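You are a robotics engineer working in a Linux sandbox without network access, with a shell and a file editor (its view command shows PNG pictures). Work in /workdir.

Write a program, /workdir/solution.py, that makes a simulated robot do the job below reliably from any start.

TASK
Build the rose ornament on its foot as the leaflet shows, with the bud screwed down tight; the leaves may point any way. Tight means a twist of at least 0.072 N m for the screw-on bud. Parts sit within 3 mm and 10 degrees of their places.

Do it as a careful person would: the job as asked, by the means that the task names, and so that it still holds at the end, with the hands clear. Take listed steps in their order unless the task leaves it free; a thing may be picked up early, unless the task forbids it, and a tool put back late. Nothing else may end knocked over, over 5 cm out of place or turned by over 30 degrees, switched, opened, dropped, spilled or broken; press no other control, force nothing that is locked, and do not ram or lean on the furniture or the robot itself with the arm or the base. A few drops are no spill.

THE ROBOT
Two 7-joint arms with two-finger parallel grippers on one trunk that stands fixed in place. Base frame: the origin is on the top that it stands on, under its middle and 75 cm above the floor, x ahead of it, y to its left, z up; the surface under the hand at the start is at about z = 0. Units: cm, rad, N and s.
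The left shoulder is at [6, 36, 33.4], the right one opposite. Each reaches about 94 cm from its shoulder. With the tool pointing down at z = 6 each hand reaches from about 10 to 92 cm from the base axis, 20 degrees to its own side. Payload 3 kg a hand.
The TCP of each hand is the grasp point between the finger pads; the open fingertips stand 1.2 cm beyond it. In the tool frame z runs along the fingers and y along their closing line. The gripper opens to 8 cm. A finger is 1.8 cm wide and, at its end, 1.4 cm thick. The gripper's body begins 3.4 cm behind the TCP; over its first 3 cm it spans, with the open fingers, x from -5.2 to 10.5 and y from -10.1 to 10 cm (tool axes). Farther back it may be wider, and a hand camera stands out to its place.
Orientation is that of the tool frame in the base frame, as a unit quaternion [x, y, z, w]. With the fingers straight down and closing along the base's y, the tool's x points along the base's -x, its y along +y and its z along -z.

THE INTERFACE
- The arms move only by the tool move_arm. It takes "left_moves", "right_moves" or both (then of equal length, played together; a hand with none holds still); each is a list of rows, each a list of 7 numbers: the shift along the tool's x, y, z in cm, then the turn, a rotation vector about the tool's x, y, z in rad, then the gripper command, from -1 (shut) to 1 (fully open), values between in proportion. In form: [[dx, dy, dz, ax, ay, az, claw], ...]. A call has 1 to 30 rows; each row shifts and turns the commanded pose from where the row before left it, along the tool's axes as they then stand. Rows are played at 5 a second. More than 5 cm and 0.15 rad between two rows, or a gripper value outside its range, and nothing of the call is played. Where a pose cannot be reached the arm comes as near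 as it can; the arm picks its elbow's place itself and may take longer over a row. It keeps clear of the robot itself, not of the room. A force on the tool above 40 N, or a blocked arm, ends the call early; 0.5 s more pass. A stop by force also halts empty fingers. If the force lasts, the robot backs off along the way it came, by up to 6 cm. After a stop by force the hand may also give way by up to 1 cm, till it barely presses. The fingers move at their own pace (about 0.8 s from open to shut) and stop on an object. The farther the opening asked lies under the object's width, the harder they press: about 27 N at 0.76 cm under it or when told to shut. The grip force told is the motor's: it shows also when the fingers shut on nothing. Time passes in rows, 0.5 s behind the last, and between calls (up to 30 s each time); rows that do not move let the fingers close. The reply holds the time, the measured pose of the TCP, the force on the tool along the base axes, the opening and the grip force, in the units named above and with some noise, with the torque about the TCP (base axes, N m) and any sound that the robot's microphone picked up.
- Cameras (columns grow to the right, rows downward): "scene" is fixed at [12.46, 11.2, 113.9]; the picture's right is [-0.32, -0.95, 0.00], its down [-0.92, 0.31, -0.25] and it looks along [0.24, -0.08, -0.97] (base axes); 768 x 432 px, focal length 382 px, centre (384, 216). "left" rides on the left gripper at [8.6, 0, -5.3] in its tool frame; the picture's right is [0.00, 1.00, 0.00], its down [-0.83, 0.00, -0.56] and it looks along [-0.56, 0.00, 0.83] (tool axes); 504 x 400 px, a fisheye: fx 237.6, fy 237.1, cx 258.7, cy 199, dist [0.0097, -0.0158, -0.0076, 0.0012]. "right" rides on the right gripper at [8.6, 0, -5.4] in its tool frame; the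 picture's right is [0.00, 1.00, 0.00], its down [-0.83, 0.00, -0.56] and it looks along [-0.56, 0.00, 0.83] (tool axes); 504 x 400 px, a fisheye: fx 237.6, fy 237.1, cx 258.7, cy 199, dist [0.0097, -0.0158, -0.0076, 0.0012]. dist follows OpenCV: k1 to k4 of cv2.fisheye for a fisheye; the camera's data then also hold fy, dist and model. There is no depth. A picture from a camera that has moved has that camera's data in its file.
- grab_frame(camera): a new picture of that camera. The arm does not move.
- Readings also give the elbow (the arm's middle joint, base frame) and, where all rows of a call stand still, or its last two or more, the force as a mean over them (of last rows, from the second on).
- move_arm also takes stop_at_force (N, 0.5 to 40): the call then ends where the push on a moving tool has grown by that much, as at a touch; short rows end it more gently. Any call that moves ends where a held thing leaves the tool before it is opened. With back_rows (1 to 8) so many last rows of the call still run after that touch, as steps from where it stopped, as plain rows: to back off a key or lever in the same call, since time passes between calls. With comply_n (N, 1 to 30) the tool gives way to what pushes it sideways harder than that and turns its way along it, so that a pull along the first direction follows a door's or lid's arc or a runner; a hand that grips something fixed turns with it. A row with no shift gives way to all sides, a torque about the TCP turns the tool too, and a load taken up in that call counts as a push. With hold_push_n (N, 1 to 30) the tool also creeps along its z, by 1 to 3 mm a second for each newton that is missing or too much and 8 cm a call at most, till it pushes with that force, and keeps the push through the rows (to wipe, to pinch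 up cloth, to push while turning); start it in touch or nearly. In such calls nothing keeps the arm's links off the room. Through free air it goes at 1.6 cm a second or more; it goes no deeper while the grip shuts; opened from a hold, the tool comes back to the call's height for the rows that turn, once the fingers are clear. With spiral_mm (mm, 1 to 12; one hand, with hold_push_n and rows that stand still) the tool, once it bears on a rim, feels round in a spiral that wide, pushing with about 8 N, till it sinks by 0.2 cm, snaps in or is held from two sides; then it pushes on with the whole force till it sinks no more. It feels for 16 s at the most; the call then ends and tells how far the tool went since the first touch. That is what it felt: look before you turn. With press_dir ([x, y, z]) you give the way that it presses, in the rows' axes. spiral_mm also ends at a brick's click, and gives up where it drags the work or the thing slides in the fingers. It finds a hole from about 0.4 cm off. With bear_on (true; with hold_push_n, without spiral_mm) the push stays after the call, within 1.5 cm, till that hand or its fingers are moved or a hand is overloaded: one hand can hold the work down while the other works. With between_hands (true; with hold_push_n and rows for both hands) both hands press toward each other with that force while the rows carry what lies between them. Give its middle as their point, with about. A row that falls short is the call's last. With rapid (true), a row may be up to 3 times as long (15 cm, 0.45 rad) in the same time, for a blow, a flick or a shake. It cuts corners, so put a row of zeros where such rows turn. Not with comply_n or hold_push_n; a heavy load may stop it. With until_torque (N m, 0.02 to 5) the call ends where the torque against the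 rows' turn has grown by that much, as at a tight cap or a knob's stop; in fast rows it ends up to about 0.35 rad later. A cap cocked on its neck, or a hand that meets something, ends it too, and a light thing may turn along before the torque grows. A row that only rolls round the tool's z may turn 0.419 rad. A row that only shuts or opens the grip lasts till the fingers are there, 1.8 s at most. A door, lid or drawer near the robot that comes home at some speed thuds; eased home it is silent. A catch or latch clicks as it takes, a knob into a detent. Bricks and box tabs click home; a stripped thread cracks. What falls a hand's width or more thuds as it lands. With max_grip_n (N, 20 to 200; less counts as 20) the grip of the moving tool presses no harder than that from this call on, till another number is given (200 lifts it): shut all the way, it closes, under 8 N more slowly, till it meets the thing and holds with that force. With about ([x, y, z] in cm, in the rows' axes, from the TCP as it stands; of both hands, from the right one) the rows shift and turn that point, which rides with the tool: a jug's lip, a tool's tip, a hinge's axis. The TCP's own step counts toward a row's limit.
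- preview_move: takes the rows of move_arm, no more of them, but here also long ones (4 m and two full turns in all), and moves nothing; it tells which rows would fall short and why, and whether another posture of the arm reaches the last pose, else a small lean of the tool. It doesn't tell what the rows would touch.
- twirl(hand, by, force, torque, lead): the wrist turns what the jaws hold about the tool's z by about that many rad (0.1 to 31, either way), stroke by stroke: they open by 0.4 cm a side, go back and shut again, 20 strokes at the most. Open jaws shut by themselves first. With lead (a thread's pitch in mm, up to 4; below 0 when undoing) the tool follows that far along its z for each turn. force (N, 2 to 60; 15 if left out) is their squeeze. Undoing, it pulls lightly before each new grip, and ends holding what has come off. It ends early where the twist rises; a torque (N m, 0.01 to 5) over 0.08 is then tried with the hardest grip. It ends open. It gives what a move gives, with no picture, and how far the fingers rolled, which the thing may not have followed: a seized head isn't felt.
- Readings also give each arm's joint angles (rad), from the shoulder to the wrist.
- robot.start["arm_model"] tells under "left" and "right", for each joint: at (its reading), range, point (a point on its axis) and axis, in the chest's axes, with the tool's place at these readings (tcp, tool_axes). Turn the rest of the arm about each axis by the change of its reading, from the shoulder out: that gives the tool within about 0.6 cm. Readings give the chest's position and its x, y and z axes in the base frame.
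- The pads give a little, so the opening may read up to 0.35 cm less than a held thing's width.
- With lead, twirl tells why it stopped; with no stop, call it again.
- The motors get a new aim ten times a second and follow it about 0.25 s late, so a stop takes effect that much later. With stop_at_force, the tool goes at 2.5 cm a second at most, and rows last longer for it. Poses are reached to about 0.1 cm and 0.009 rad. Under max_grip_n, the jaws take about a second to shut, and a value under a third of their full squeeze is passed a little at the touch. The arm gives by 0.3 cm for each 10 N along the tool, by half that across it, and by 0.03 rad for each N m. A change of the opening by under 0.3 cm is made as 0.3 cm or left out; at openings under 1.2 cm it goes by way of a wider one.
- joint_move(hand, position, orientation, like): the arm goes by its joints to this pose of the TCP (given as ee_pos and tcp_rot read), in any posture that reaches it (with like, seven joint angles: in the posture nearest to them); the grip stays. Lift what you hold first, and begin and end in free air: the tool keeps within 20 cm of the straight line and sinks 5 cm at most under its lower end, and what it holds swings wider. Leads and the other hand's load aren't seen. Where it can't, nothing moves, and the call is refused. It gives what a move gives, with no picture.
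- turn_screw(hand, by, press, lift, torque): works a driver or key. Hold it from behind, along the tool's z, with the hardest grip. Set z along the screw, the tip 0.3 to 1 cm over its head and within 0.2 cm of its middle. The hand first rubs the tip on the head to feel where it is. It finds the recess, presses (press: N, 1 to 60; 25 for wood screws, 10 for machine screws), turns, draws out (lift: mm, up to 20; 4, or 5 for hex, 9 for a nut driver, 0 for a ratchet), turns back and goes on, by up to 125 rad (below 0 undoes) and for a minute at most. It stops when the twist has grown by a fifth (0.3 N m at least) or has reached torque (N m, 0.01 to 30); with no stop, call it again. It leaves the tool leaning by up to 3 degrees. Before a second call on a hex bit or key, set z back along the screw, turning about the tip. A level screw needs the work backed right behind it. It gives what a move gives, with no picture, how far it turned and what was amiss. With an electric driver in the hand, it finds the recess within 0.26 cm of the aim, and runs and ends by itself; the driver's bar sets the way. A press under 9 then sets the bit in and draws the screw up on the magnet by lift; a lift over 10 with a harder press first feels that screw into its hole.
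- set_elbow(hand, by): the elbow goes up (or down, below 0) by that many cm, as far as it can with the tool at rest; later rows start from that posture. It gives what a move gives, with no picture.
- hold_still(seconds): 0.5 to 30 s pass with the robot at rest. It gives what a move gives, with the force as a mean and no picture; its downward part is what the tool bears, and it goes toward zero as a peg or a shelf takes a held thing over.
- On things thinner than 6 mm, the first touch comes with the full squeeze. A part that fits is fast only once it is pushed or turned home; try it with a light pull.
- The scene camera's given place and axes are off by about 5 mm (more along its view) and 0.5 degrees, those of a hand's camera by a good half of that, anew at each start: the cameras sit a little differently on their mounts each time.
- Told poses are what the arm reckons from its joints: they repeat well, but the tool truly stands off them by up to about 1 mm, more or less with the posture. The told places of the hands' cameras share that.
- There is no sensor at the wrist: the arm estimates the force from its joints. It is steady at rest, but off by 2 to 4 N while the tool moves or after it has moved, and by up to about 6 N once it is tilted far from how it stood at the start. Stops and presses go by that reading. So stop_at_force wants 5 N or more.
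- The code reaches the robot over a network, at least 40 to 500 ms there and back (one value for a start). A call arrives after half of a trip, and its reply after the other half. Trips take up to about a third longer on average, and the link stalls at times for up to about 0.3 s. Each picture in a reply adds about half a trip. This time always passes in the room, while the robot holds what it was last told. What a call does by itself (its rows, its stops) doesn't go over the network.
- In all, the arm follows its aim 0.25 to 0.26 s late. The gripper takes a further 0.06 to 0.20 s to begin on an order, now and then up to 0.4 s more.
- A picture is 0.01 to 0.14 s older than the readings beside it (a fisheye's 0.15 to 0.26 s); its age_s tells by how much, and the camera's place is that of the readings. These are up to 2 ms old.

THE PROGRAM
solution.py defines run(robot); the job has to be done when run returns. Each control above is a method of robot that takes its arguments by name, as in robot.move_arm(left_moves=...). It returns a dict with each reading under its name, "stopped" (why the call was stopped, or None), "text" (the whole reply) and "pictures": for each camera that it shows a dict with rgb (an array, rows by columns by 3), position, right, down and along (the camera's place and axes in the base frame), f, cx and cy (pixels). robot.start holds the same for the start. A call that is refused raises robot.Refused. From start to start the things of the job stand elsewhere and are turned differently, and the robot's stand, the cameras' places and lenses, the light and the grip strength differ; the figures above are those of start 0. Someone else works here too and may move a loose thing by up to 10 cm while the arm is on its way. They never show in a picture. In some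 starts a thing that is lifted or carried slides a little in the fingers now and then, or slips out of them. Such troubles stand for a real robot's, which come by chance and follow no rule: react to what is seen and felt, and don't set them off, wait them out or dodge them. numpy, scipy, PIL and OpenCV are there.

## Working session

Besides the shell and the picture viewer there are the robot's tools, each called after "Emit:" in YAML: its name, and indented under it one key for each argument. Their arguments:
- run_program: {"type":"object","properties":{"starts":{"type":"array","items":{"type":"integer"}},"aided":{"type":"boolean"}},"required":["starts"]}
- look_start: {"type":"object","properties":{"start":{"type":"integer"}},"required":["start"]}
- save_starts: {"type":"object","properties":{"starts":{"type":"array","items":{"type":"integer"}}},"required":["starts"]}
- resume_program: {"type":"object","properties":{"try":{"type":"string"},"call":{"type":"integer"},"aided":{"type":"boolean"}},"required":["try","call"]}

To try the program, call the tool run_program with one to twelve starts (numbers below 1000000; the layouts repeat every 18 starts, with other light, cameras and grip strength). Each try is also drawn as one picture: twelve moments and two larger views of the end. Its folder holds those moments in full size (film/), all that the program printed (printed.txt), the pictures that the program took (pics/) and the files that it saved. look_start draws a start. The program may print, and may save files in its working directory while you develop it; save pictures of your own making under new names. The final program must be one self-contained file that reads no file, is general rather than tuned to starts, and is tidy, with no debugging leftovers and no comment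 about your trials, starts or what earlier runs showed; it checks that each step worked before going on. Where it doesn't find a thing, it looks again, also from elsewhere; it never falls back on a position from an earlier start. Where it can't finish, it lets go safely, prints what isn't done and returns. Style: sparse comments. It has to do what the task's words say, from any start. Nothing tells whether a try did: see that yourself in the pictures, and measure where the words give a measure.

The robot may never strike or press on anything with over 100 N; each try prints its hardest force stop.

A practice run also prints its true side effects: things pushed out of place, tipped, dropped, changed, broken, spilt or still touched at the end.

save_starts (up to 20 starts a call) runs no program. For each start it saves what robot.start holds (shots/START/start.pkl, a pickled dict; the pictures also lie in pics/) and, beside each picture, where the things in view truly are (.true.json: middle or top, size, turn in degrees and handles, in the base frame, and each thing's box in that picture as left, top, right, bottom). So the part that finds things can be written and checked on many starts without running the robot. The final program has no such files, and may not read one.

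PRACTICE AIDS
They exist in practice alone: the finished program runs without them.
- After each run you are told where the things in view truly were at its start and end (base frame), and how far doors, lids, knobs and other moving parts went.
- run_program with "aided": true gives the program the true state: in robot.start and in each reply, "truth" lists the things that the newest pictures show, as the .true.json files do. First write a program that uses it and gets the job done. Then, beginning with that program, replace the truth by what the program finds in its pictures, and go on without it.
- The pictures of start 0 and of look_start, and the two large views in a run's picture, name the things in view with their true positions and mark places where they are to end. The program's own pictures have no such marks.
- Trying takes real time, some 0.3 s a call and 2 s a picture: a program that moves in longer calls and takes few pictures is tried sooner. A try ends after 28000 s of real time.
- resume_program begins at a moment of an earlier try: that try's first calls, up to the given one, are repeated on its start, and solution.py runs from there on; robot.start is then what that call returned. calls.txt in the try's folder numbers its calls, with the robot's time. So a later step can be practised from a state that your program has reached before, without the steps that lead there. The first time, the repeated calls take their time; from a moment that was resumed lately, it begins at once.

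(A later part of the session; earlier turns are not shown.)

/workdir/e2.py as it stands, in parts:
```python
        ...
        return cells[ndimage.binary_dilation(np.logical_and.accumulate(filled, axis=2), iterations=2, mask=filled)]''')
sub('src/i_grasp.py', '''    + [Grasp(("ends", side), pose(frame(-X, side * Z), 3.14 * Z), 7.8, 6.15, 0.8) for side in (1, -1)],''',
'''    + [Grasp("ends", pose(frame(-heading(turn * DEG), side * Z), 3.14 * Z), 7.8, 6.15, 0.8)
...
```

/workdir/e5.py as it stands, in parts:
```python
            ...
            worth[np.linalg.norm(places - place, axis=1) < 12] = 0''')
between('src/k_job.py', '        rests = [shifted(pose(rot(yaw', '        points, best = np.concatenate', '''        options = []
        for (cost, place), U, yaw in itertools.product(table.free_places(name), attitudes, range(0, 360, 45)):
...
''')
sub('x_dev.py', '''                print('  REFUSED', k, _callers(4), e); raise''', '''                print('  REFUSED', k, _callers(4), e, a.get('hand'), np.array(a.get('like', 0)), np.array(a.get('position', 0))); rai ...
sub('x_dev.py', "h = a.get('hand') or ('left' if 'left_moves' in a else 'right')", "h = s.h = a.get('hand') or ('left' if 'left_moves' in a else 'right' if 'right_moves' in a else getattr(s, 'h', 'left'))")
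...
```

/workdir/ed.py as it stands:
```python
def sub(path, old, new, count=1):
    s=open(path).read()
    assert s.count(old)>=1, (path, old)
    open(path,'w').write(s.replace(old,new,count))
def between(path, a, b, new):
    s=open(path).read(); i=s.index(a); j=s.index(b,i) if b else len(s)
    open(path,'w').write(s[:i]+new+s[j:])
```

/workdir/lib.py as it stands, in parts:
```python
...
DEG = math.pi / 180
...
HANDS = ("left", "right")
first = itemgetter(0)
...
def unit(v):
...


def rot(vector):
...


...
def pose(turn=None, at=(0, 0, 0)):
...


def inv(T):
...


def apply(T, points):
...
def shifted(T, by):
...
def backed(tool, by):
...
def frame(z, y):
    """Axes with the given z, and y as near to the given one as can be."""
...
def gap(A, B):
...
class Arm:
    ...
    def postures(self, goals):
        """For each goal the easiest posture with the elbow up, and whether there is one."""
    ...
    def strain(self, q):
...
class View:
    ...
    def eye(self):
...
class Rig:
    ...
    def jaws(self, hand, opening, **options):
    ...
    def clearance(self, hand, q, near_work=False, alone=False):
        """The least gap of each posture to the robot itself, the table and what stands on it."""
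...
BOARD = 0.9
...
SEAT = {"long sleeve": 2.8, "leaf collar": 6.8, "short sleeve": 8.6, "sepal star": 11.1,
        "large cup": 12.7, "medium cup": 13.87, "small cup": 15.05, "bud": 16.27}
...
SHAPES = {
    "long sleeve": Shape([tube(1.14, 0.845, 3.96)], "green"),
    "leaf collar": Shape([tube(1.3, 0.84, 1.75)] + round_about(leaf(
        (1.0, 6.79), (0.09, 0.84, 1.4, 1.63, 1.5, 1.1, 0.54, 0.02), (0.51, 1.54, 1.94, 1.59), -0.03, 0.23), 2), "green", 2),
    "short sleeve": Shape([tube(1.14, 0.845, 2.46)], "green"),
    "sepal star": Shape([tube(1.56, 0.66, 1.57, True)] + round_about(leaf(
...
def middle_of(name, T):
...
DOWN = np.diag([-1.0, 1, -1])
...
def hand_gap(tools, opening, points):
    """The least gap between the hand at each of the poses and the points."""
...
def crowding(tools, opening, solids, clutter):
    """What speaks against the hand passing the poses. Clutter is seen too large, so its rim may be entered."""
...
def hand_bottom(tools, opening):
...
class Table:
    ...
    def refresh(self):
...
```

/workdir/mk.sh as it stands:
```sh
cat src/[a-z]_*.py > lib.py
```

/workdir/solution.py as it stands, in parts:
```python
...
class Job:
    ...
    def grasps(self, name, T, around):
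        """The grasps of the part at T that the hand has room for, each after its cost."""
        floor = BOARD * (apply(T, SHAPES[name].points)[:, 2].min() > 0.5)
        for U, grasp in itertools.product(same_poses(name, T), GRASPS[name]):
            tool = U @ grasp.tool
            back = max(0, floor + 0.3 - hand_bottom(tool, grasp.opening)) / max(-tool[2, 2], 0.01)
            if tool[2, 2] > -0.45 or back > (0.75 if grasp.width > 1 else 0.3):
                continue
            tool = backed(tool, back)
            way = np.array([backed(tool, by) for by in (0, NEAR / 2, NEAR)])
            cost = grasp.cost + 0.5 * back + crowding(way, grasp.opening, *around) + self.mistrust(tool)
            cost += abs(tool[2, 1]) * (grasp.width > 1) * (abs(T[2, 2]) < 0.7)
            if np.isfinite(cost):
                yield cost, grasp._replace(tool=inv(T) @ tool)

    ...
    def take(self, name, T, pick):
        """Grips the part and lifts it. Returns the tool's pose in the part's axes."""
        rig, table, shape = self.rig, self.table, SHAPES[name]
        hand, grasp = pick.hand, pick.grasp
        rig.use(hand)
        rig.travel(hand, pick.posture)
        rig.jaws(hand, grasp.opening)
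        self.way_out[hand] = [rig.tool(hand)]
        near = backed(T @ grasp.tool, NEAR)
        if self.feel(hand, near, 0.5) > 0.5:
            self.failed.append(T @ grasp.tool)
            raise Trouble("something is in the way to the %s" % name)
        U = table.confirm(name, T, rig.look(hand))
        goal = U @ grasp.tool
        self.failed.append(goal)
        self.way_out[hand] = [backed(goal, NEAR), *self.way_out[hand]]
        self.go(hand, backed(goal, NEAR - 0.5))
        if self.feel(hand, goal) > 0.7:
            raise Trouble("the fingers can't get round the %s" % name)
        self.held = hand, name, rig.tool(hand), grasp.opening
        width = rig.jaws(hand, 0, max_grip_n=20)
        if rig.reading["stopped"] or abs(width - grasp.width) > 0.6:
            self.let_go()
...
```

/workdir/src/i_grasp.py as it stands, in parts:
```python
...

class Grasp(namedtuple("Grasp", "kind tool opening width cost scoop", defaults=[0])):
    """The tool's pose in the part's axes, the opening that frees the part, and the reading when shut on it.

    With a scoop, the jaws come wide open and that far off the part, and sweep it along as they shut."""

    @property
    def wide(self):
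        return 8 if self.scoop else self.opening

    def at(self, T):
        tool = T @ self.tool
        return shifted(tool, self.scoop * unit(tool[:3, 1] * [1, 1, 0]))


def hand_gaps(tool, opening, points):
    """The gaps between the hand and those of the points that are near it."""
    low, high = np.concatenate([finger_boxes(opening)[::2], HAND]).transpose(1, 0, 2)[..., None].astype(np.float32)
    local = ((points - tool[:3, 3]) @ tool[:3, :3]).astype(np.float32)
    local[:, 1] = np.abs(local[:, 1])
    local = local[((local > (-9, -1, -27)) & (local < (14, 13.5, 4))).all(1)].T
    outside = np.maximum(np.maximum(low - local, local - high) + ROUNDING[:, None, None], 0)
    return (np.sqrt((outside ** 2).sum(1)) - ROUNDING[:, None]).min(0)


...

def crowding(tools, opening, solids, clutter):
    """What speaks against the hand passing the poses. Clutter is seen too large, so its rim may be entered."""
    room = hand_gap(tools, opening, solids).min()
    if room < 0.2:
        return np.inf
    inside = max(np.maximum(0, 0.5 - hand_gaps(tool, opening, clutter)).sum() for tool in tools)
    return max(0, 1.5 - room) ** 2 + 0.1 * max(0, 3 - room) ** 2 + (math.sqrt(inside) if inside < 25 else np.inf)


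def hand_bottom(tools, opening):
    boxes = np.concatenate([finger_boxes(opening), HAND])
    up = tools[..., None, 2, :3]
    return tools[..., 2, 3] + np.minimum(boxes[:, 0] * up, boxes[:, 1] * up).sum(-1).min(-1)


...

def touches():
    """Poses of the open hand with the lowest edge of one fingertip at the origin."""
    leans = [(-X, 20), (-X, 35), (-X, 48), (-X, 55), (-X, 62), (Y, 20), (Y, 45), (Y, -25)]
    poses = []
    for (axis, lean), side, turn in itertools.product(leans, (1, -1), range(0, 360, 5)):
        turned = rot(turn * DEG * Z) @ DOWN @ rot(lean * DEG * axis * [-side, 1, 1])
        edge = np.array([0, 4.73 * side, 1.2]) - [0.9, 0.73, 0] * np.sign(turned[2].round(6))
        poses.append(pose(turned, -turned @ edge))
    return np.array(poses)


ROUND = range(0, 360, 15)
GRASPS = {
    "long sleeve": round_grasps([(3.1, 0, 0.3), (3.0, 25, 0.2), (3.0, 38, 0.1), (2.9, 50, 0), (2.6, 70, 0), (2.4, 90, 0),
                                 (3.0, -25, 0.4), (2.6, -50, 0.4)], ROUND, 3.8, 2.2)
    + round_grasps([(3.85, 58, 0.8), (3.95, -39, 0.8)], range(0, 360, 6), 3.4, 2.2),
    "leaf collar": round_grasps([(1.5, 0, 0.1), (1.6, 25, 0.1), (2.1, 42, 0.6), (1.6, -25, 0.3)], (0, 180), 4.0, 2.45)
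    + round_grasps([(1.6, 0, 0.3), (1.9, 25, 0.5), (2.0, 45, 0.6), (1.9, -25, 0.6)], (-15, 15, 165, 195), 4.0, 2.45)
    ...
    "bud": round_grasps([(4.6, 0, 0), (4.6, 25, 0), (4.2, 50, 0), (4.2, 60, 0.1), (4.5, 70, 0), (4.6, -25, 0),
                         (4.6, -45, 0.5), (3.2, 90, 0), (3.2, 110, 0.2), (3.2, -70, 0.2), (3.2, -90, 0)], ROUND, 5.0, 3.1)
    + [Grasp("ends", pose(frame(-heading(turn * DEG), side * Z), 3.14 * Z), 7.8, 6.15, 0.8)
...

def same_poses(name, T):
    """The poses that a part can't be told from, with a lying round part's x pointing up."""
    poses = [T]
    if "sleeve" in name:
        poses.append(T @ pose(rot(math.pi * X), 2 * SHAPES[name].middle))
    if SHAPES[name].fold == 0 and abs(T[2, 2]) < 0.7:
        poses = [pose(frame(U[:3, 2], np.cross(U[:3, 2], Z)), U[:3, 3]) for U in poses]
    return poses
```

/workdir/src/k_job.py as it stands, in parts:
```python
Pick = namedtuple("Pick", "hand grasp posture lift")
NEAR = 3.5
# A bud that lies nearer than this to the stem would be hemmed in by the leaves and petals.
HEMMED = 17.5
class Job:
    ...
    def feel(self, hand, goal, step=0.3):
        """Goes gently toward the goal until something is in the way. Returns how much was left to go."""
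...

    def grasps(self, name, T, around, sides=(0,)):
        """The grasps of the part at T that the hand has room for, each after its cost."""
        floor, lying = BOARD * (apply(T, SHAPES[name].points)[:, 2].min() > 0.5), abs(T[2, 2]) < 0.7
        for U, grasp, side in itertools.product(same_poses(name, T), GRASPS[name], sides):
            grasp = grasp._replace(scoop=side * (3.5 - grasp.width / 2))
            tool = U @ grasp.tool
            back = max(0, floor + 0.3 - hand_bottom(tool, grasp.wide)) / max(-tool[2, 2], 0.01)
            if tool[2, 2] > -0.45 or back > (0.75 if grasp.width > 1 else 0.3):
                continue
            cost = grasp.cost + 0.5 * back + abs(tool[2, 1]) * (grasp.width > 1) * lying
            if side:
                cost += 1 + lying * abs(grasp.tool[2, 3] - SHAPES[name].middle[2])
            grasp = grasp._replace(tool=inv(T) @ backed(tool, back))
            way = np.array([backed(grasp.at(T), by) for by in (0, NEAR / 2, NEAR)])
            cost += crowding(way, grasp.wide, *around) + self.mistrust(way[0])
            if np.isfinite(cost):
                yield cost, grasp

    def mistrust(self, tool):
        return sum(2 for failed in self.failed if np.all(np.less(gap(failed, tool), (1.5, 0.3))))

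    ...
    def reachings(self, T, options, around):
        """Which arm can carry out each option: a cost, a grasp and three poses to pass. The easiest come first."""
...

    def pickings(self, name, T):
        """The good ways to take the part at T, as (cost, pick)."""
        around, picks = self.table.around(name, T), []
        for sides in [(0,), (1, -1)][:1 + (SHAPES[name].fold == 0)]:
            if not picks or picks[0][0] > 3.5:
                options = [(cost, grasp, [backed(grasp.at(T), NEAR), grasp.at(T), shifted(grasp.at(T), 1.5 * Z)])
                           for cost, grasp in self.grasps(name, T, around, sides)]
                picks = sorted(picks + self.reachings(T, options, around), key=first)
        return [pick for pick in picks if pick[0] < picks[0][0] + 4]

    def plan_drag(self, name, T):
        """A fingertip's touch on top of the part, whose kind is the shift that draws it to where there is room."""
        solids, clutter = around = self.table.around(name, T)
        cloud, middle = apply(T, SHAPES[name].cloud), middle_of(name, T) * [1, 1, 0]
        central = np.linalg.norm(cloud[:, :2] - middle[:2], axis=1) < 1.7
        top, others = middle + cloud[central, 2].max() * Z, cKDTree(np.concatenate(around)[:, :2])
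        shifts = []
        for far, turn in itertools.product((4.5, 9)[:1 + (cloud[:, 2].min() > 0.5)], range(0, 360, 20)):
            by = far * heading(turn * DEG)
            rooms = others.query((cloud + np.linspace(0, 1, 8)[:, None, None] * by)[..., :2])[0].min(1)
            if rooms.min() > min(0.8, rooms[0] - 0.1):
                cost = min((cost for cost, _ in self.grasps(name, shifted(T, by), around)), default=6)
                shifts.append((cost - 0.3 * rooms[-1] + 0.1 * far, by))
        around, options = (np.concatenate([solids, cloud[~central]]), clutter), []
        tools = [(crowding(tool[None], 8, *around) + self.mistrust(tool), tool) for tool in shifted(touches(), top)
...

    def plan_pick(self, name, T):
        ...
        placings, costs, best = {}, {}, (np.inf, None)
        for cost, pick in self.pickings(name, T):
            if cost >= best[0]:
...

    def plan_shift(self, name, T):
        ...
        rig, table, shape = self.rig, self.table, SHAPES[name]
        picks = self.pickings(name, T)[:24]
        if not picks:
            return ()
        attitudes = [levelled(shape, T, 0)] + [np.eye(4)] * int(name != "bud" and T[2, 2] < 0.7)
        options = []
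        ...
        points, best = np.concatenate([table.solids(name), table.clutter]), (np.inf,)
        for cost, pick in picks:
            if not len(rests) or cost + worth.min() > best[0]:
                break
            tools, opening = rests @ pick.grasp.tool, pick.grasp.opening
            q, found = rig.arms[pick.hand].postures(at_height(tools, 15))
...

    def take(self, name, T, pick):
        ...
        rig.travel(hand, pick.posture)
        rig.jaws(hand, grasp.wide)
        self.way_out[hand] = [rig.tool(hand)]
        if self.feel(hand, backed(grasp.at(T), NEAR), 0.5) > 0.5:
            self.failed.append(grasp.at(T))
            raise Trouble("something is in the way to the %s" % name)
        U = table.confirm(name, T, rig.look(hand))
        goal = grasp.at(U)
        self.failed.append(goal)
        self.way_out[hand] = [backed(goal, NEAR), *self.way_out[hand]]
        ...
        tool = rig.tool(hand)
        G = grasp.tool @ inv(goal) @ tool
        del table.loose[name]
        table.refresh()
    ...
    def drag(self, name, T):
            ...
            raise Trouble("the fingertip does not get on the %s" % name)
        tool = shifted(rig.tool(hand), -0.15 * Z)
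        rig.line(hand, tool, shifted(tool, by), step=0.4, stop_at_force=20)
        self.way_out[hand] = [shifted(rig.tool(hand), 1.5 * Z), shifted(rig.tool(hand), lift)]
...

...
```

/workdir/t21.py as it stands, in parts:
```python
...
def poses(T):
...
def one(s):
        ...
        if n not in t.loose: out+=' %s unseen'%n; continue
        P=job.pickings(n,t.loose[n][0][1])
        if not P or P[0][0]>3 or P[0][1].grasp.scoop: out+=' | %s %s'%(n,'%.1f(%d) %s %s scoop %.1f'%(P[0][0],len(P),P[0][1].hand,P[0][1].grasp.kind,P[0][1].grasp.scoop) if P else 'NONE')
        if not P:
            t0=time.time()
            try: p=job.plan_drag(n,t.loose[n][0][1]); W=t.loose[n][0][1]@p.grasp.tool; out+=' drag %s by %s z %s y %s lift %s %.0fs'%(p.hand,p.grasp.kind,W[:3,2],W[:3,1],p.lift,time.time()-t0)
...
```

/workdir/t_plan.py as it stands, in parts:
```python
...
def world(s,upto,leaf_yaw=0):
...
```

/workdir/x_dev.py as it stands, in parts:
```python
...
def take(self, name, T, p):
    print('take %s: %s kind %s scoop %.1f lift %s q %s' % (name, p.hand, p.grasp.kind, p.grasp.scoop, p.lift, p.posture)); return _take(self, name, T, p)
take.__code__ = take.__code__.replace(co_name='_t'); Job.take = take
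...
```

```bash
cd /workdir && python3 - <<'E'
from ed import *
sub('src/i_grasp.py','''(4.6, -45, 0.5), (3.2, 90, 0), (3.2, 110, 0.2), (3.2, -70, 0.2), (3.2, -90, 0)], ROUND, 5.0, 3.1)''',
'''(4.6, -45, 0.5), (3.2, 90, 0), (3.2, -90, 0), (3.2, 70, 0.2), (3.2, -70, 0.2), (2.8, 110, 0.2),
                         (2.8, -110, 0.2), (2.4, 130, 0.5), (2.4, -130, 0.5)], np.arange(0, 360, 7.5), 5.0, 3.1)''')
E
./mk.sh; python3 t35.py 17 bud; python3 t35.py 10 bud; time python3 t21.py 10 15 17 2>&1 | sed 's/lamp [^:]*//' | cut -c1-260
```

```text
0
3.00 back 0.19 in 36.5 ends [-0.42  0.01 -0.91] [-0.02 -1.    0.  ]
1.63 back 0.00 in 32.6 ends [ 0.  0. -1.] [-0.02 -1.    0.  ]
1.18 back 1.31 in 27.7 (3.2, -90) [-0.26  0.   -0.97] [-0.97  0.02  0.26]
1.18 back 1.31 in 0.0 (3.2, 90) [-0.26  0.   -0.97] [ 0.97 -0.02 -0.26]
0.72 back 1.26 in 0.0 (4.6, -45) [-0.1  -0.71 -0.7 ] [-0.99  0.02  0.13]
0.36 back 0.90 in 31.8 (2.8, 110) [-0.12  0.34 -0.93] [ 0.99 -0.02 -0.13]
0.26 back 1.03 in 0.0 (4.2, 60) [-0.12 -0.5  -0.86] [ 0.99 -0.02 -0.13]
0.21 back 0.90 in 0.0 (4.5, 70) [-0.13 -0.34 -0.93] [ 0.99 -0.02 -0.13]
0.10 back 0.90 in 0.0 (3.2, -70) [-0.13 -0.34 -0.93] [-0.99  0.02  0.13]
0.10 back 0.90 in 0.0 (3.2, 70) [-0.13 -0.34 -0.93] [ 0.99 -0.02 -0.13]
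0.06 back 0.61 in 29.6 (3.2, -90) [-0.13  0.   -0.99] [-0.99  0.02  0.13]
0.06 back 0.61 in 0.0 (3.2, 90) [-0.13  0.   -0.99] [ 0.99 -0.02 -0.13]
1
6.5 (3.2, -90) 1.9 z[-0.13 -0.03 -0.99] y[ 0.97  0.22 -0.13] | l False 1.9 hov False -0.6 | r False 0.8 hov True 0.4
10 : sepal star unseen | bud NONE drag left by [4.5  7.79 0.  ] z [-0.58 -0.41 -0.71] y [-0.57  0.82  0.  ] lift [6.84 5.85 8.5 ] 17s
15 : | short sleeve 6.9(6) left (1.9, 25) scoop 0.0 | bud 3.0(14) left (2.4, 130) scoop 0.0
17 : | bud NONE drag left by [4.5  7.79 0.  ] z [-0.4  -0.14 -0.91] y [ 0.34 -0.94  0.  ] lift [7.13 5.49 8.5 ] 24s
real	0m41.362s
user	1m7.956s
sys	0m0.460s
```

```bash
cd /workdir && grep -a "bud\|-> \|<drag" runs/028_start64/log.txt | grep -av "joint_move\|jaws\|^plan\|^add\|^shift" | sed 's/ M\[.*\] w/ w/; s/play<line<//; s/stopped in row.*/STOP/' | cut -c1-130 | head -50; echo; grep -a "short\|-> \|<drag" runs/028_start55/log.txt | grep -av "joint_move\|jaws\|^plan\|^add\|^shift" | sed 's/ M\[.*\] w/ w/; s/play<line<//; s/stopped in row.*/STOP/' | cut -c1-130 | sed -n 3,50p
```

```text
   fit#101 best_rest<inspect bud v[55, 56] 0.88 moved 0.23/8.3 err [ 0.04 -0.25 -0.15] tilt 95/87
   fit#102 inspect<add bud v[55, 56] 0.88 moved 0.03/1.4 err [ 0.04 -0.24 -0.14] tilt 95/87
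   fit#103 inspect<add bud v[55, 56] 0.89 moved 0.31/4.7 err [-0.03  0.03 -0.05] tilt 88/87
  -> left by [4.5  7.79 0.  ] lift [8.11 3.91 8.68] q [1.1  0.78 0.   1.43 0.95 1.04 1.16]
  call 303 move_arm feel<drag [ 21.33 -38.3    7.74] F[-1.2, 2.4, 1.3] w7.99  []
  call 304 move_arm feel<drag [ 21.34 -38.34   5.41] F[-0.8, 1.4, 2.2] w7.99 STOP
  call 305 move_arm feel<drag [ 21.33 -38.32   5.44] F[-1.2, 0.9, 2.8] w7.99 STOP
  call 306 move_arm drag<shift [ 25.77 -30.46   5.27] F[-1.1, 2.0, 0.7] w7.99  []
   fit#104 best_rest<inspect bud v[57, 58] 0.00 moved 0.19/2.2 err [4.41 7.29 0.12] tilt 90/89
Trouble: the bud is not where it was seen
   fit#116 best_rest<inspect bud v[70, 71] 0.87 moved 0.22/5.8 err [ 0.06 -0.2  -0.12] tilt 90/89
   fit#117 inspect<add bud v[70, 71] 0.87 moved 0.05/4.6 err [ 0.07 -0.2  -0.12] tilt 91/89
   fit#118 inspect<add bud v[70, 71] 0.89 moved 0.12/0.3 err [-0.02  0.04 -0.06] tilt 90/89
  -> right by [4.5  7.79 0.  ] lift [ 0.    0.   20.84] q [ 0.25 -0.6   0.01  2.78 -0.5   1.93  1.11]
  call 387 move_arm feel<drag [ 22.88 -42.79  17.26] F[3.7, 0.8, 0.1] w7.99  []
  call 388 move_arm feel<drag [ 22.93 -42.75  11.25] F[3.2, -0.7, -1.3] w7.99  []
  call 389 move_arm feel<drag [ 22.89 -42.75   9.33] F[2.9, 0.1, 1.0] w7.95 STOP
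  call 390 move_arm feel<drag [ 22.85 -42.75   9.33] F[2.9, -0.3, 2.2] w7.95 STOP
  call 391 move_arm drag<shift [ 27.35 -35.02   9.09] F[2.5, -0.7, -0.9] w7.99  []
   fit#119 best_rest<inspect bud v[72, 73] 0.00 moved 0.72/0.7 err [ 4.02  6.9  -0.88] tilt 90/89
Trouble: the bud is not where it was seen
   fit#131 best_rest<inspect bud v[83, 84] 0.89 moved 0.39/13.9 err [ 0.12 -0.19 -0.07] tilt 95/89
   fit#132 inspect<add bud v[83, 84] 0.89 moved 0.10/7.4 err [ 0.11 -0.19 -0.09] tilt 94/89
   fit#133 inspect<add bud v[83, 84] 0.91 moved 0.30/26.6 err [-0.01  0.05 -0.05] tilt 89/89
  -> right by [1.56 8.86 0.  ] lift [ 0.    0.   20.76] q [ 0.27 -0.57  0.    2.76 -0.49  1.93 -2.02]
  call 470 move_arm feel<drag [ 23.43 -42.06  17.37] F[2.7, 1.2, -1.7] w7.99  []
  call 471 move_arm feel<drag [ 23.42 -42.07  11.38] F[4.2, -0.6, -1.0] w7.99  []
  call 472 move_arm feel<drag [ 23.37 -42.12   9.36] F[3.1, -0.3, -1.2] w7.99 STOP
  call 473 move_arm feel<drag [ 23.42 -42.09   9.35] F[3.4, -0.1, 1.5] w7.95 STOP
  call 474 move_arm drag<shift [ 24.93 -33.29   9.14] F[4.7, -2.1, -3.1] w7.99  []
   fit#145 best_rest<inspect bud v[92, 93] 0.87 moved 0.22/0.2 err [ 0.06 -0.15  0.11] tilt 90/89
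   fit#146 inspect<add bud v[92, 93] 0.87 moved 0.55/11.3 err [ 0.1  -0.19  0.15] tilt 98/89
   fit#147 inspect<add bud v[92, 93] 0.87 moved 0.38/14.8 err [ 0.03 -0.01  0.16] tilt 83/89
  -> left by [4.5  7.79 0.  ] lift [6.33 6.4  8.  ] q [ 1.14  0.66  0.03  1.73  0.01  0.31 -0.07]
  call 527 move_arm feel<drag [ 28.82 -39.46   7.78] F[0.3, 1.3, 0.9] w7.99  []
  call 528 move_arm feel<drag [ 28.72 -39.44   5.36] F[-1.1, 1.4, 5.4] w7.99  []
  call 529 move_arm drag<shift [ 33.04 -31.69   5.36] F[-2.3, -1.3, 7.0] w7.99  []
   fit#148 best_rest<inspect bud v[94, 95] 0.89 moved 0.67/6.7 err [-0.03 -0.11 -0.12] tilt 92/89
   fit#149 inspect<add bud v[94, 95] 0.89 moved 0.01/0.4 err [-0.02 -0.11 -0.12] tilt 92/89
   fit#150 inspect<add bud v[94, 95] 0.91 moved 0.16/3.2 err [-0.15  0.09 -0.14] tilt 90/89
take bud: left kind (4.5, 70) lift [9.   0.24 8.73] q [ 1.16  0.63 -0.02  1.78 -0.05  0.38  0.12]
   fit#151 take<add bud v[96] 0.77 moved 0.29/0.9 err [-0.05 -0.18 -0.13] tilt 90/89
   fit#152 in_hand<take bud v[97] 0.76 moved 0.05/0.7 err [-0.07 -0.13 -0.13] tilt 89/89
   fit#153 in_hand<take bud v[97] 0.84 moved 0.18/1.2 err [-0.17 -0.02 -0.12] tilt 89/89
   fit#154 in_hand<put_on bud v[98] 0.86 moved 0.01/0.2 err [-0.05  0.01  0.03] tilt 0/1
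   fit#155 in_hand<put_on bud v[98] 0.61 moved 0.24/0.6 err [-0.04  0.2   0.2 ] tilt 1/1
thread ['left', 'bud']  t=952 call 555 cpu 112
   fit#158 on_stem<add bud v[99] 0.70 moved 0.57/0.3 err [-0.06 -0.   -0.11] tilt 0/0
   fit#159 on_stem<add bud v[99] 0.70 moved 0.05/0.8 err [-0.06 -0.01  0.01] tilt 0/0
   fit#162 on_stem<screw bud v[101] 0.70 moved 0.06/0.6 err [-0.16  0.22 -0.04] tilt 0/0

   fit#36 best_rest<inspect short sleeve v[28, 29] 0.62 moved 0.25/10.2 err [-0.23 -0.26 -0.16] tilt 90/0
   fit#37 best_rest<inspect short sleeve v[28, 29] 0.40 moved 0.96/19.9 err [-0.01  0.02 -0.16] tilt 90/0
   fit#38 best_rest<inspect short sleeve v[28, 29] 0.43 moved 0.17/10.2 err [-0.28 -0.06 -0.13] tilt 86/0
   fit#39 best_rest<inspect short sleeve v[28, 29] 0.59 moved 0.44/14.4 err [-0.28 -0.24 -0.16] tilt 90/0
Trouble: there is no way to get at the short sleeve
   fit#44 best_rest<inspect short sleeve v[41, 42] 0.81 moved 0.28/10.3 err [-0.11 -0.06 -0.07] tilt 0/0
   fit#45 best_rest<inspect short sleeve v[41, 42] 0.55 moved 0.45/19.2 err [-0.06  0.02 -0.02] tilt 72/0
   fit#46 best_rest<inspect short sleeve v[41, 42] 0.59 moved 0.79/15.0 err [-0.01  0.12  0.34] tilt 80/0
   fit#47 best_rest<inspect short sleeve v[41, 42] 0.42 moved 0.38/10.1 err [ 0.03 -0.15 -0.08] tilt 77/0
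   fit#48 best_rest<inspect short sleeve v[41, 42] 0.44 moved 0.60/25.5 err [-0.52 -0.48 -1.06] tilt 90/0
  -> right by [4.5  7.79 0.  ] lift [ 8.36  3.32 10.1 ] q [ 0.23 -0.2   0.    2.78 -0.48  1.58 -1.86]
  call 225 move_arm feel<drag [ 17.63 -44.41  10.75] F[1.4, 2.9, 0.5] w8.0  []
  call 226 move_arm feel<drag [ 17.81 -44.46   8.66] F[0.3, 2.0, -0.9] w8.0 STOP
  call 227 move_arm feel<drag [ 17.81 -44.44   8.61] F[-0.2, 1.7, 0.4] w8.0 STOP
  call 228 move_arm drag<shift [ 22.18 -36.71   8.58] F[-1.3, -2.1, 7.6] w7.9  []
   fit#49 best_rest<inspect short sleeve v[43, 44] 0.00 moved 0.90/0.0 err [-8.37  1.36 -6.37] tilt 0/76
Trouble: the short sleeve is not where it was seen
   fit#55 best_rest<inspect short sleeve v[54, 55] 0.27 moved 0.45/15.1 err [  2.86  96.55 -73.86] tilt 90/20
   fit#56 best_rest<inspect short sleeve v[54, 55] 0.25 moved 0.53/9.2 err [  2.61  96.26 -73.86] tilt 90/20
   fit#57 best_rest<inspect short sleeve v[54, 55] 0.29 moved 0.39/3.1 err [  2.66  96.27 -73.86] tilt 90/20
   fit#58 best_rest<inspect short sleeve v[54, 55] 0.31 moved 1.10/22.3 err [  2.66  96.76 -73.5 ] tilt 110/20
   fit#59 best_rest<inspect short sleeve v[54, 55] 0.20 moved 0.73/0.6 err [  2.73  96.11 -73.77] tilt 0/20
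Trouble: the short sleeve is not where it was seen
   fit#70 best_rest<inspect short sleeve v[73, 74] 0.19 moved 0.37/4.8 err [ -7.51  95.56 -73.67] tilt 0/19
   fit#71 best_rest<inspect short sleeve v[73, 74] 0.22 moved 0.19/0.9 err [ -7.96  95.98 -73.76] tilt 90/19
   fit#72 best_rest<inspect short sleeve v[73, 74] 0.22 moved 0.77/22.3 err [ -7.99  96.31 -73.76] tilt 90/19
   fit#73 best_rest<inspect short sleeve v[73, 74] 0.25 moved 0.16/6.7 err [ -7.73  95.76 -73.76] tilt 90/19
   fit#74 best_rest<inspect short sleeve v[73, 74] 0.22 moved 0.16/2.4 err [ -7.62  96.12 -73.76] tilt 90/19
Trouble: the short sleeve is not where it was seen
   fit#89 best_rest<inspect short sleeve v[101, 102] 0.78 moved 0.08/2.0 err [-0.08 -0.05 -0.07] tilt 0/0
  -> right by [-2.25 -3.9   0.  ] lift [ 0.    0.   21.44] q [ 0.89  0.34 -0.    1.87 -0.47  0.65  1.05]
  call 524 move_arm feel<drag [51.18 15.63 12.47] F[-0.6, 1.7, -1.5] w8.0  []
  call 525 move_arm feel<drag [51.13 15.62  6.04] F[-2.7, 3.3, -2.8] w8.0  []
  call 526 move_arm feel<drag [51.21 15.64  3.68] F[-3.1, 1.4, 0.2] w8.0 STOP
  call 527 move_arm feel<drag [51.25 15.67  3.69] F[-2.7, 0.5, 0.0] w8.0 STOP
  call 528 move_arm drag<shift [48.91 11.71  3.59] F[-1.5, 0.6, 1.5] w8.0  []
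   fit#90 best_rest<inspect short sleeve v[103, 104] 0.74 moved 0.38/1.2 err [ 0.06 -0.05 -0.07] tilt 0/0
  -> right by [-2.25  3.9   0.  ] lift [ 0.  0. 11.] q [ 0.88  0.33 -0.04  2.26 -0.12  0.11  0.17]
  call 541 move_arm feel<drag [46.68 10.54  6.07] F[0.7, 1.3, -1.5] w8.0  []
  call 542 move_arm feel<drag [46.67 10.52  3.73] F[-0.3, 1.1, -0.6] w8.0 STOP
  call 543 move_arm feel<drag [46.62 10.52  3.64] F[-2.4, 0.6, -1.4] w8.0 STOP
  call 544 move_arm drag<shift [44.45 14.31  3.61] F[-0.6, 0.2, 1.9] w8.0  []
   fit#91 best_rest<inspect short sleeve v[105, 106] 0.84 moved 0.24/3.4 err [-0.04 -0.03 -0.07] tilt 0/0
  -> left by [-0.78 -4.43  0.  ] lift [ 0.  0. 11.] q [ 0.54  0.07 -0.    2.38 -0.41  0.89  0.74]
  call 563 move_arm feel<drag [48.06 15.81  7.51] F[-0.8, 0.0, -0.1] w7.96  []
  call 564 move_arm feel<drag [48.12 15.65  5.46] F[0.5, 0.1, 0.0] w7.96 STOP
  call 565 move_arm feel<drag [48.08 15.68  5.48] F[0.0, 0.5, 0.1] w7.96 STOP
  call 566 move_arm drag<shift [47.4  11.3   5.42] F[1.4, 1.0, 1.8] w7.93  []
```

```bash
cd /workdir && cat > t36.py <<'E'
from t21 import *
def one(a):
    s,name=a
    job,T=world(s,'long sleeve'); t=job.table; t.clutter=ref; rig=job.rig
    t.loose={n:[(0,P)] for n,P in poses(T).items()}
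    for n in SEAT:
        if n==name: break
        t.loose.pop(n,0)
    t.refresh(); T=t.loose[name][0][1]
    around=t.around(name,T); rng=np.random.default_rng(0); c=middle_of(name,T); own=apply(T,SHAPES[name].cloud); floor=own[:,2].min()
    lying=abs(T[2,2])<0.7; R=[]
    for k in range(30000):
        skew=rng.uniform(-35,35); pitch=rng.uniform(-66,66); roll=rng.uniform(-25,25); along=rng.uniform(-1.5,1.5)*lying; sc=rng.uniform(-2.6,2.6)
        yaw=math.atan2(T[1,2],T[0,2])+skew*DEG+math.pi*rng.integers(2) if lying else rng.uniform(0,6.28)
        M=rot(yaw*Z)@DOWN@rot(roll*DEG*X)@rot(pitch*DEG*Y)
        tool=pose(M,c+along*T[:3,2]+sc*unit(M[:,1]*[1,1,0])+(0 if lying else 0.9)*Z)
        op=min(8,2*abs(sc)+(3.2+2*math.sin(abs(skew)*DEG) if lying else 2.3)+1.0)
        back=max(0,floor+0.3-hand_bottom(tool,op))/-tool[2,2]
        if back>0.75: continue
        tool=backed(tool,back)
        if hand_gap(tool,op,around[0])<0.2 or hand_gap(tool,op,own)<0.25: continue
        cost=crowding(np.array([backed(tool,b) for b in (0,1.7,3.5)]),op,*around)
        if np.isfinite(cost): R.append((cost,tool,'skew %.0f pitch %.0f roll %.0f along %.1f sc %.1f op %.1f'%(skew,pitch,roll,along,sc,op)))
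    out='%d %s: %d with room\n'%(s,name,len(R))
    if not R: return out
    tools=np.array([r[1] for r in R])
    for h in HANDS:
        q,f=rig.arms[h].postures(tools); cl=rig.clearance(h,q,True,True); ok=f&(cl>0.3)
        out+=' %s ik %d ok %d\n'%(h,f.sum(),ok.sum())
        tot=np.where(ok,[r[0] for r in R]+rig.arms[h].strain(q),np.inf)
        for i in np.argsort(tot)[:4]:
            if ok[i]: out+='   %.1f %.1f %s z%s cl %.1f\n'%(tot[i],R[i][0],R[i][2],tools[i][:3,2],cl[i])
    return out
if __name__=='__main__':
    with Pool(2) as P:
        for r in P.imap(one,[(17,'bud'),(10,'bud'),(1,'short sleeve'),(13,'short sleeve')]): print(r)
E
time python3 t36.py
```

```text
17 bud: 112 with room
 left ik 102 ok 102
   0.1 0.0 skew -29 pitch -30 roll 4 along 1.4 sc 1.7 op 8.0 z[-0.31 -0.41 -0.86] cl 3.9
   0.2 0.0 skew -35 pitch 32 roll -4 along 1.4 sc -0.1 op 5.6 z[-0.36 -0.39 -0.84] cl 3.8
   0.2 0.0 skew -34 pitch 38 roll 0 along 0.9 sc -1.2 op 7.8 z[-0.35 -0.51 -0.79] cl 4.2
   0.3 0.1 skew -33 pitch 32 roll -4 along 1.0 sc -0.1 op 5.5 z[-0.35 -0.41 -0.85] cl 3.4
 right ik 44 ok 44
   0.1 0.0 skew -25 pitch 53 roll -1 along 1.2 sc -1.0 op 7.1 z[-0.36 -0.71 -0.6 ] cl 4.4
   0.2 0.1 skew -24 pitch 48 roll -3 along 0.2 sc -1.4 op 7.8 z[-0.35 -0.65 -0.67] cl 3.9
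   0.2 0.1 skew -26 pitch 51 roll 2 along 1.5 sc 0.4 op 5.9 z[-0.33 -0.71 -0.62] cl 3.6
   0.3 0.2 skew -32 pitch 53 roll -1 along -1.3 sc 0.9 op 7.1 z[-0.44 -0.67 -0.6 ] cl 3.2

10 bud: 19 with room
 left ik 19 ok 19
   2.7 2.7 skew 6 pitch -3 roll 9 along -0.4 sc 1.5 op 7.3 z[-0.12 -0.1  -0.99] cl 2.6
   3.0 3.0 skew 1 pitch -10 roll 6 along -0.6 sc 1.8 op 7.9 z[-0.06 -0.18 -0.98] cl 1.6
   3.4 3.4 skew -2 pitch -14 roll 7 along 0.6 sc 1.4 op 7.1 z[-0.06 -0.26 -0.96] cl 1.7
   3.5 3.5 skew -10 pitch -10 roll 6 along 0.3 sc 1.7 op 7.9 z[-0.1  -0.18 -0.98] cl 1.9
 right ik 7 ok 5
   5.6 3.4 skew -2 pitch -14 roll 7 along 0.6 sc 1.4 op 7.1 z[-0.06 -0.26 -0.96] cl 1.7
   5.7 3.9 skew -20 pitch -16 roll 6 along 1.0 sc 1.7 op 8.0 z[-0.13 -0.26 -0.96] cl 2.0
   6.0 3.9 skew -10 pitch -15 roll 6 along 1.3 sc 1.6 op 7.7 z[-0.09 -0.26 -0.96] cl 2.1
   6.9 4.7 skew -7 pitch -10 roll 6 along 0.6 sc 1.3 op 7.1 z[-0.08 -0.19 -0.98] cl 1.5

1 short sleeve: 0 with room

13 short sleeve: 51 with room
 left ik 51 ok 51
   2.2 2.2 skew 13 pitch -15 roll 13 along -0.0 sc 2.3 op 7.9 z[-0.12 -0.31 -0.94] cl 1.7
   2.7 2.7 skew -22 pitch -5 roll 19 along 0.0 sc 1.0 op 5.2 z[-0.23 -0.24 -0.94] cl 2.8
   3.0 2.9 skew -3 pitch -6 roll 24 along 0.0 sc 0.0 op 3.4 z[-0.28 -0.3  -0.91] cl 2.1
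   3.1 2.8 skew -31 pitch 52 roll -10 along 0.0 sc -1.3 op 5.8 z[-0.43 -0.66 -0.61] cl 1.9
 right ik 33 ok 32
   3.0 2.8 skew -31 pitch 52 roll -10 along 0.0 sc -1.3 op 5.8 z[-0.43 -0.66 -0.61] cl 1.9
   3.2 3.1 skew 2 pitch 58 roll 0 along -0.0 sc 1.1 op 5.5 z[-0.6  -0.6  -0.53] cl 3.0
   3.2 3.2 skew 22 pitch 57 roll -2 along 0.0 sc 2.2 op 7.6 z[-0.64 -0.55 -0.54] cl 2.5
   3.4 3.2 skew -10 pitch 57 roll 1 along -0.0 sc -2.1 op 7.5 z[-0.42 -0.73 -0.55] cl 2.8

real	0m33.694s
user	0m51.882s
sys	0m0.105s
```

```bash
cd /workdir && python3 - <<'E'
from ed import *
between('src/i_grasp.py','\n\nclass Grasp(','\n\ndef hand_gaps','''
# The tool's pose in the part's axes, the opening before, the reading when shut, how much speaks against it,
# and how the part moves as the jaws shut.
Grasp = namedtuple("Grasp", "kind tool opening width cost sweep", defaults=[np.eye(4)])
''')
between('src/i_grasp.py','def touches():','ROUND = ','''def sweeps(name, T, count=20000):
    """Rough grasps of a round part at T, askew and off its middle, which the jaws set right. The plainest come first."""
    shape, width, lying = SHAPES[name], GRASPS[name][0].width, abs(T[2, 2]) < 0.7
    middle, axis = middle_of(name, T), T[:3, 2]
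    skew, roll, pitch, along, aside = np.random.default_rng(0).uniform(-1, 1, (5, count)) * np.array(
        [[0.6 if lying else math.pi], [0.25 if lying else 0.42], [1.1], [lying * (shape.middle[2] - 1) * 0.7], [3.5 - width / 2]])
    yaw = math.atan2(axis[1], axis[0]) + skew + math.pi * np.arange(count)
    turns = rot(yaw[:, None] * Z) @ DOWN @ rot(roll[:, None] * X) @ rot(pitch[:, None] * Y)
    costs = 1 + 0.4 * abs(aside) * (1 + abs(along)) + 2 * abs(roll) + 1.5 * lying * abs(skew)
    for i in costs.argsort():
        y = turns[i, :, 1]
        by = aside[i] * unit(y * [1, 1, 0])
        tool = pose(turns[i], middle + by + along[i] * axis + (not lying) * (shape.middle[2] - 0.4) * Z)
        swept = pose(frame(axis - (axis @ y) * y, T[:3, 1]), middle + by) @ pose(None, -shape.middle)
        opening = width + 1.2 + 2 * abs(aside[i]) + 2 * abs(axis @ y)
        if opening < 8.2:
            yield Grasp("sweep", inv(T) @ tool, min(opening, 8), width, costs[i], inv(T) @ swept)


def touches():
    """Poses of the open hand with the lowest corner of one fingertip at the origin."""
    leans = [*itertools.product((20, 35, 48, 55, 62), (-14, 14)), (10, 20), (10, 45), (10, -25)]
    poses = []
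    for (roll, pitch), side, yaw in itertools.product(leans, (1, -1), range(0, 360, 5)):
        turn = rot(yaw * DEG * Z) @ DOWN @ rot(side * roll * DEG * X) @ rot(pitch * DEG * Y)
        corner = np.array([0, 4.73 * side, 1.2]) - [0.9, 0.73, 0] * np.sign(turn[2])
        poses.append(pose(turn, -turn @ corner))
    return np.array(poses)


''')
sub('src/i_grasp.py','''(4.6, -45, 0.5), (3.2, 90, 0), (3.2, -90, 0), (3.2, 70, 0.2), (3.2, -70, 0.2), (2.8, 110, 0.2),
                         (2.8, -110, 0.2), (2.4, 130, 0.5), (2.4, -130, 0.5)], np.arange(0, 360, 7.5), 5.0, 3.1)''',
'''(4.6, -45, 0.5), (3.2, 90, 0), (3.2, -90, 0), (3.2, -70, 0.2), (2.8, 110, 0.2), (2.4, 130, 0.5)],
                        ROUND, 5.0, 3.1)''')
between('src/k_job.py','    def grasps(self','    def mistrust','''    def roomy(self, name, T, grasps, around):
        """Those of the grasps of the part at T that the hand has room for, each after its cost."""
        floor, lying = BOARD * (apply(T, SHAPES[name].points)[:, 2].min() > 0.5), abs(T[2, 2]) < 0.7
        for grasp in grasps:
            tool = T @ grasp.tool
            back = max(0, floor + 0.3 - hand_bottom(tool, grasp.opening)) / max(-tool[2, 2], 0.01)
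            if tool[2, 2] > -0.45 or back > (0.75 if grasp.width > 1 else 0.3):
                continue
            tool = backed(tool, back)
            cost = crowding([backed(tool, by) for by in (0, NEAR / 2, NEAR)], grasp.opening, *around)
            if np.isfinite(cost):
                cost += grasp.cost + 0.5 * back + self.mistrust(tool) + abs(tool[2, 1]) * (grasp.width > 1) * lying
                yield cost, grasp._replace(tool=inv(T) @ tool)

''')
sub('src/k_job.py','crowding(way, grasp.wide, *around)\n                    picks','crowding(way, grasp.opening, *around)\n                    picks')
between('src/k_job.py','    def pickings(self','    def plan_drag','''    def pickings(self, name, T, grasps, most=None):
        """The good ones among the ways to take the part at T, as (cost, pick)."""
        around = self.table.around(name, T)
        options = [(cost, grasp, [backed(T @ grasp.tool, NEAR), T @ grasp.tool, shifted(T @ grasp.tool, 1.5 * Z)])
                   for cost, grasp in itertools.islice(self.roomy(name, T, grasps, around), most)]
        picks = self.reachings(T, options, around)
        return [pick for pick in picks if pick[0] < picks[0][0] + 4]

''')
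sub('src/k_job.py','''                cost = min((cost for cost, _ in self.grasps(name, shifted(T, by), around)), default=6)''',
'''                cost = min((cost for cost, _ in self.roomy(name, shifted(T, by), plain_grasps(name, T), around)), default=6)''')
sub('src/k_job.py','for cost, pick in self.pickings(name, T):','for cost, pick in self.pickings(name, T, plain_grasps(name, T)):')
sub('src/k_job.py','''        picks = self.pickings(name, T)[:24]
        if not picks:
            return ()
''','''        picks = self.pickings(name, T, plain_grasps(name, T))
        if shape.fold == 0 and (not picks or picks[0][0] > CRAMPED):
            picks += self.pickings(name, T, sweeps(name, T), 80)
        if not picks:
            return ()
''')
sub('src/k_job.py','''        for cost, pick in picks:
            if not len(rests)''','''        for cost, pick in sorted(picks, key=first)[:24]:
            if not len(rests)''')
sub('src/k_job.py','tools, opening = rests @ pick.grasp.tool, pick','tools, opening = rests @ inv(pick.grasp.sweep) @ pick.grasp.tool, pick')
sub('src/k_job.py','NEAR = 3.5\n','NEAR, CRAMPED = 3.5, 4\n')
sub('src/k_job.py','''        rig.jaws(hand, grasp.wide)
        self.way_out[hand] = [rig.tool(hand)]
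        if self.feel(hand, backed(grasp.at(T), NEAR), 0.5) > 0.5:
            self.failed.append(grasp.at(T))''','''        rig.jaws(hand, grasp.opening)
        self.way_out[hand] = [rig.tool(hand)]
        if self.feel(hand, backed(T @ grasp.tool, NEAR), 0.5) > 0.5:
            self.failed.append(T @ grasp.tool)''')
sub('src/k_job.py','goal = grasp.at(U)\n','goal = U @ grasp.tool\n')
sub('src/k_job.py','G = grasp.tool @ inv(goal) @ tool\n','G = inv(U @ grasp.sweep) @ tool\n')
sub('src/k_job.py','tool = shifted(rig.tool(hand), -0.15 * Z)\n','tool = shifted(rig.tool(hand), -0.15 * Z * (abs(T[2, 2]) < 0.7))\n')
between('src/i_grasp.py','def same_poses',None,'''def plain_grasps(name, T):
    """The grasps of the part at T: from either end of a sleeve, and with a lying round part's x pointing up."""
    poses = [T]
    if "sleeve" in name:
        poses.append(T @ pose(rot(math.pi * X), 2 * SHAPES[name].middle))
    if SHAPES[name].fold == 0 and abs(T[2, 2]) < 0.7:
        poses = [pose(frame(U[:3, 2], np.cross(U[:3, 2], Z)), U[:3, 3]) for U in poses]
    return [grasp._replace(tool=change @ grasp.tool) for change in inv(T) @ poses for grasp in GRASPS[name]]
''')
between('src/i_grasp.py','def crowding','def hand_bottom','''def crowding(tools, opening, solids, clutter):
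    """What speaks against the hand passing the poses. Clutter is seen too large, so its rim may be entered."""
    room, inside = 3, 0
    for tool in tools:
        room = hand_gaps(tool, opening, solids).min(initial=room)
        if room < 0.2 or (inside := max(inside, np.maximum(0, 0.5 - hand_gaps(tool, opening, clutter)).sum())) > 25:
            return np.inf
    return max(0, 1.5 - room) ** 2 + 0.1 * (3 - room) ** 2 + math.sqrt(inside)


''')
sub('x_dev.py',"print('take %s: %s kind %s scoop %.1f lift %s q %s' % (name, p.hand, p.grasp.kind, p.grasp.scoop, p.lift, p.posture))","print('take %s: %s kind %s sweep %.1f/%.2f lift %s q %s' % (name, p.hand, p.grasp.kind, *gap(p.grasp.sweep, np.eye(4)), p.lift, p.posture))")
between('t21.py',"        P=job.pickings","        if not P:\n","""        W=t.loose[n][0][1]; P=job.pickings(n,W,plain_grasps(n,W))
        if not P or P[0][0]>3: out+=' | %s %s'%(n,'%.1f(%d) %s %s'%(P[0][0],len(P),P[0][1].hand,P[0][1].grasp.kind) if P else 'NONE')
        if (not P or P[0][0]>4) and SHAPES[n].fold==0:
            t0=time.time(); P=job.pickings(n,W,sweeps(n,W),80)
            if P: out+=' sweep %.1f(%d) %s z %s op %.1f %.0fs'%(P[0][0],len(P),P[0][1].hand,(W@P[0][1].grasp.tool)[:3,2],P[0][1].grasp.opening,time.time()-t0)
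""")
E
./mk.sh; time python3 t21.py 1 5 10 13 15 17 2>&1 | sed 's/lamp [^:]*//' | cut -c1-260
```

```text
1 : | leaf collar 4.0(2) right (2.0, 45) | short sleeve NONE there is no way to get at the short sleeve
5 : | long sleeve 4.5(1) left (3.85, 58) sweep 4.5(10) left z [-0.76 -0.44 -0.48] op 8.0 13s
10 : sepal star unseen | bud NONE sweep 6.7(20) left z [-0.15 -0.05 -0.99] op 6.6 6s
13 : | short sleeve 8.5(2) right (2.4, 58) sweep 6.8(25) right z [-0.49 -0.6  -0.63] op 6.3 8s sepal star unseen
15 : | short sleeve 6.9(1) left (1.9, 25) sweep 4.1(38) left z [-0.19 -0.16 -0.97] op 6.4 11s | bud 4.9(6) left (3.2, -90) sweep 2.6(37) left z [ 0.41 -0.27 -0.87] op 4.7 2s
17 : | bud NONE sweep 2.9(107) right z [-0.34 -0.7  -0.62] op 5.4 5s
real	0m51.295s
user	1m32.359s
sys	0m0.124s
```

```bash
cd /workdir && cat > t37.py <<'E'
from t21 import *
s,name=1,'short sleeve'
job,T=world(s,'long sleeve'); t=job.table; t.clutter=ref; rig=job.rig
t.loose={n:[(0,P)] for n,P in poses(T).items()}
for n in SEAT:
    if n==name: break
    t.loose.pop(n,0)
t.refresh(); T=t.loose[name][0][1]
around=t.around(name,T); rng=np.random.default_rng(0); top=T[:3,3]+2.46*Z; R=[]
for k in range(30000):
    roll=rng.uniform(0,80); pitch=rng.uniform(-60,60); yaw=rng.uniform(0,360); side=rng.choice([1,-1]); op=rng.choice([0,8])
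    turn = rot(yaw * DEG * Z) @ DOWN @ rot(side * roll * DEG * X) @ rot(pitch * DEG * Y)
    corner = np.array([0, 0, 1.2]) - [0.9, op/2+1.45, 0] * np.sign(turn[2])
    tool=pose(turn,top-turn@corner)
    if hand_bottom(tool,op)<1.3: continue
    c=crowding([tool],op,*around)
    if np.isfinite(c): R.append((c,tool,'roll %.0f pitch %.0f side %d op %d gap %.1f bottom %.1f'%(roll,pitch,side,op,hand_gap(tool,op,around[0]),hand_bottom(tool,op))))
print(len(R)); tools=np.array([r[1] for r in R])
for h in HANDS:
    q,f=rig.arms[h].postures(tools); cl=rig.clearance(h,q,True,True); ok=f&(cl>0.3)
    print(h,f.sum(),ok.sum())
    tot=np.where(ok,[r[0] for r in R]+rig.arms[h].strain(q),np.inf)
    for i in np.argsort(tot)[:12]:
        if ok[i]: print('   %.1f %.1f %s z%s cl %.1f'%(tot[i],R[i][0],R[i][2],tools[i][:3,2],cl[i]))
turn = DOWN @ rot(35 * DEG * X); print(turn[2])
E
python3 t37.py
```

```text
18
left 13 12
   3.1 2.8 roll 62 pitch 1 side 1 op 8 gap 0.4 bottom 1.3 z[-0.83 -0.3  -0.47] cl 1.6
   4.6 4.2 roll 51 pitch -40 side -1 op 8 gap 1.0 bottom 1.5 z[-0.44 -0.76 -0.49] cl 2.6
   4.9 4.6 roll 47 pitch -39 side -1 op 8 gap 0.7 bottom 1.8 z[-0.33 -0.78 -0.53] cl 1.1
   4.9 4.6 roll 49 pitch -39 side -1 op 8 gap 0.6 bottom 1.6 z[-0.33 -0.8  -0.5 ] cl 1.6
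   5.2 4.9 roll 45 pitch -40 side -1 op 8 gap 1.3 bottom 1.9 z[-0.44 -0.72 -0.54] cl 2.5
   5.5 5.3 roll 38 pitch 7 side 1 op 0 gap 0.3 bottom 1.6 z[-0.6  -0.17 -0.78] cl 1.1
   5.8 5.5 roll 49 pitch -34 side -1 op 8 gap 0.4 bottom 1.9 z[-0.32 -0.78 -0.55] cl 1.1
   6.1 5.7 roll 42 pitch -51 side -1 op 8 gap 0.3 bottom 1.6 z[-0.44 -0.77 -0.47] cl 2.4
   6.7 6.0 roll 61 pitch 6 side -1 op 8 gap 0.5 bottom 1.4 z[-0.56 -0.67 -0.49] cl 2.4
   7.0 6.5 roll 57 pitch 1 side -1 op 8 gap 0.4 bottom 1.9 z[-0.52 -0.66 -0.55] cl 2.7
   7.1 6.8 roll 48 pitch -30 side -1 op 8 gap 0.2 bottom 2.2 z[-0.31 -0.75 -0.58] cl 0.4
   7.2 7.0 roll 41 pitch -36 side -1 op 8 gap 0.2 bottom 2.6 z[-0.27 -0.74 -0.61] cl 0.9
right 7 7
   3.1 2.8 roll 62 pitch 1 side 1 op 8 gap 0.4 bottom 1.3 z[-0.83 -0.3  -0.47] cl 1.6
   4.6 4.4 roll 60 pitch -7 side 1 op 8 gap 1.1 bottom 1.4 z[-0.82 -0.29 -0.49] cl 1.2
   5.2 4.9 roll 60 pitch -2 side 1 op 8 gap 1.1 bottom 1.5 z[-0.82 -0.29 -0.5 ] cl 1.0
   5.4 5.2 roll 61 pitch -12 side 1 op 8 gap 0.6 bottom 1.3 z[-0.83 -0.27 -0.48] cl 1.1
   6.8 5.7 roll 42 pitch -51 side -1 op 8 gap 0.3 bottom 1.6 z[-0.44 -0.77 -0.47] cl 2.4
   7.6 6.0 roll 61 pitch 6 side -1 op 8 gap 0.5 bottom 1.4 z[-0.56 -0.67 -0.49] cl 2.4
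   7.8 6.5 roll 52 pitch 13 side 1 op 8 gap 0.3 bottom 2.3 z[-0.78 -0.19 -0.6 ] cl 0.8
[ 0.   -0.57 -0.82]
```

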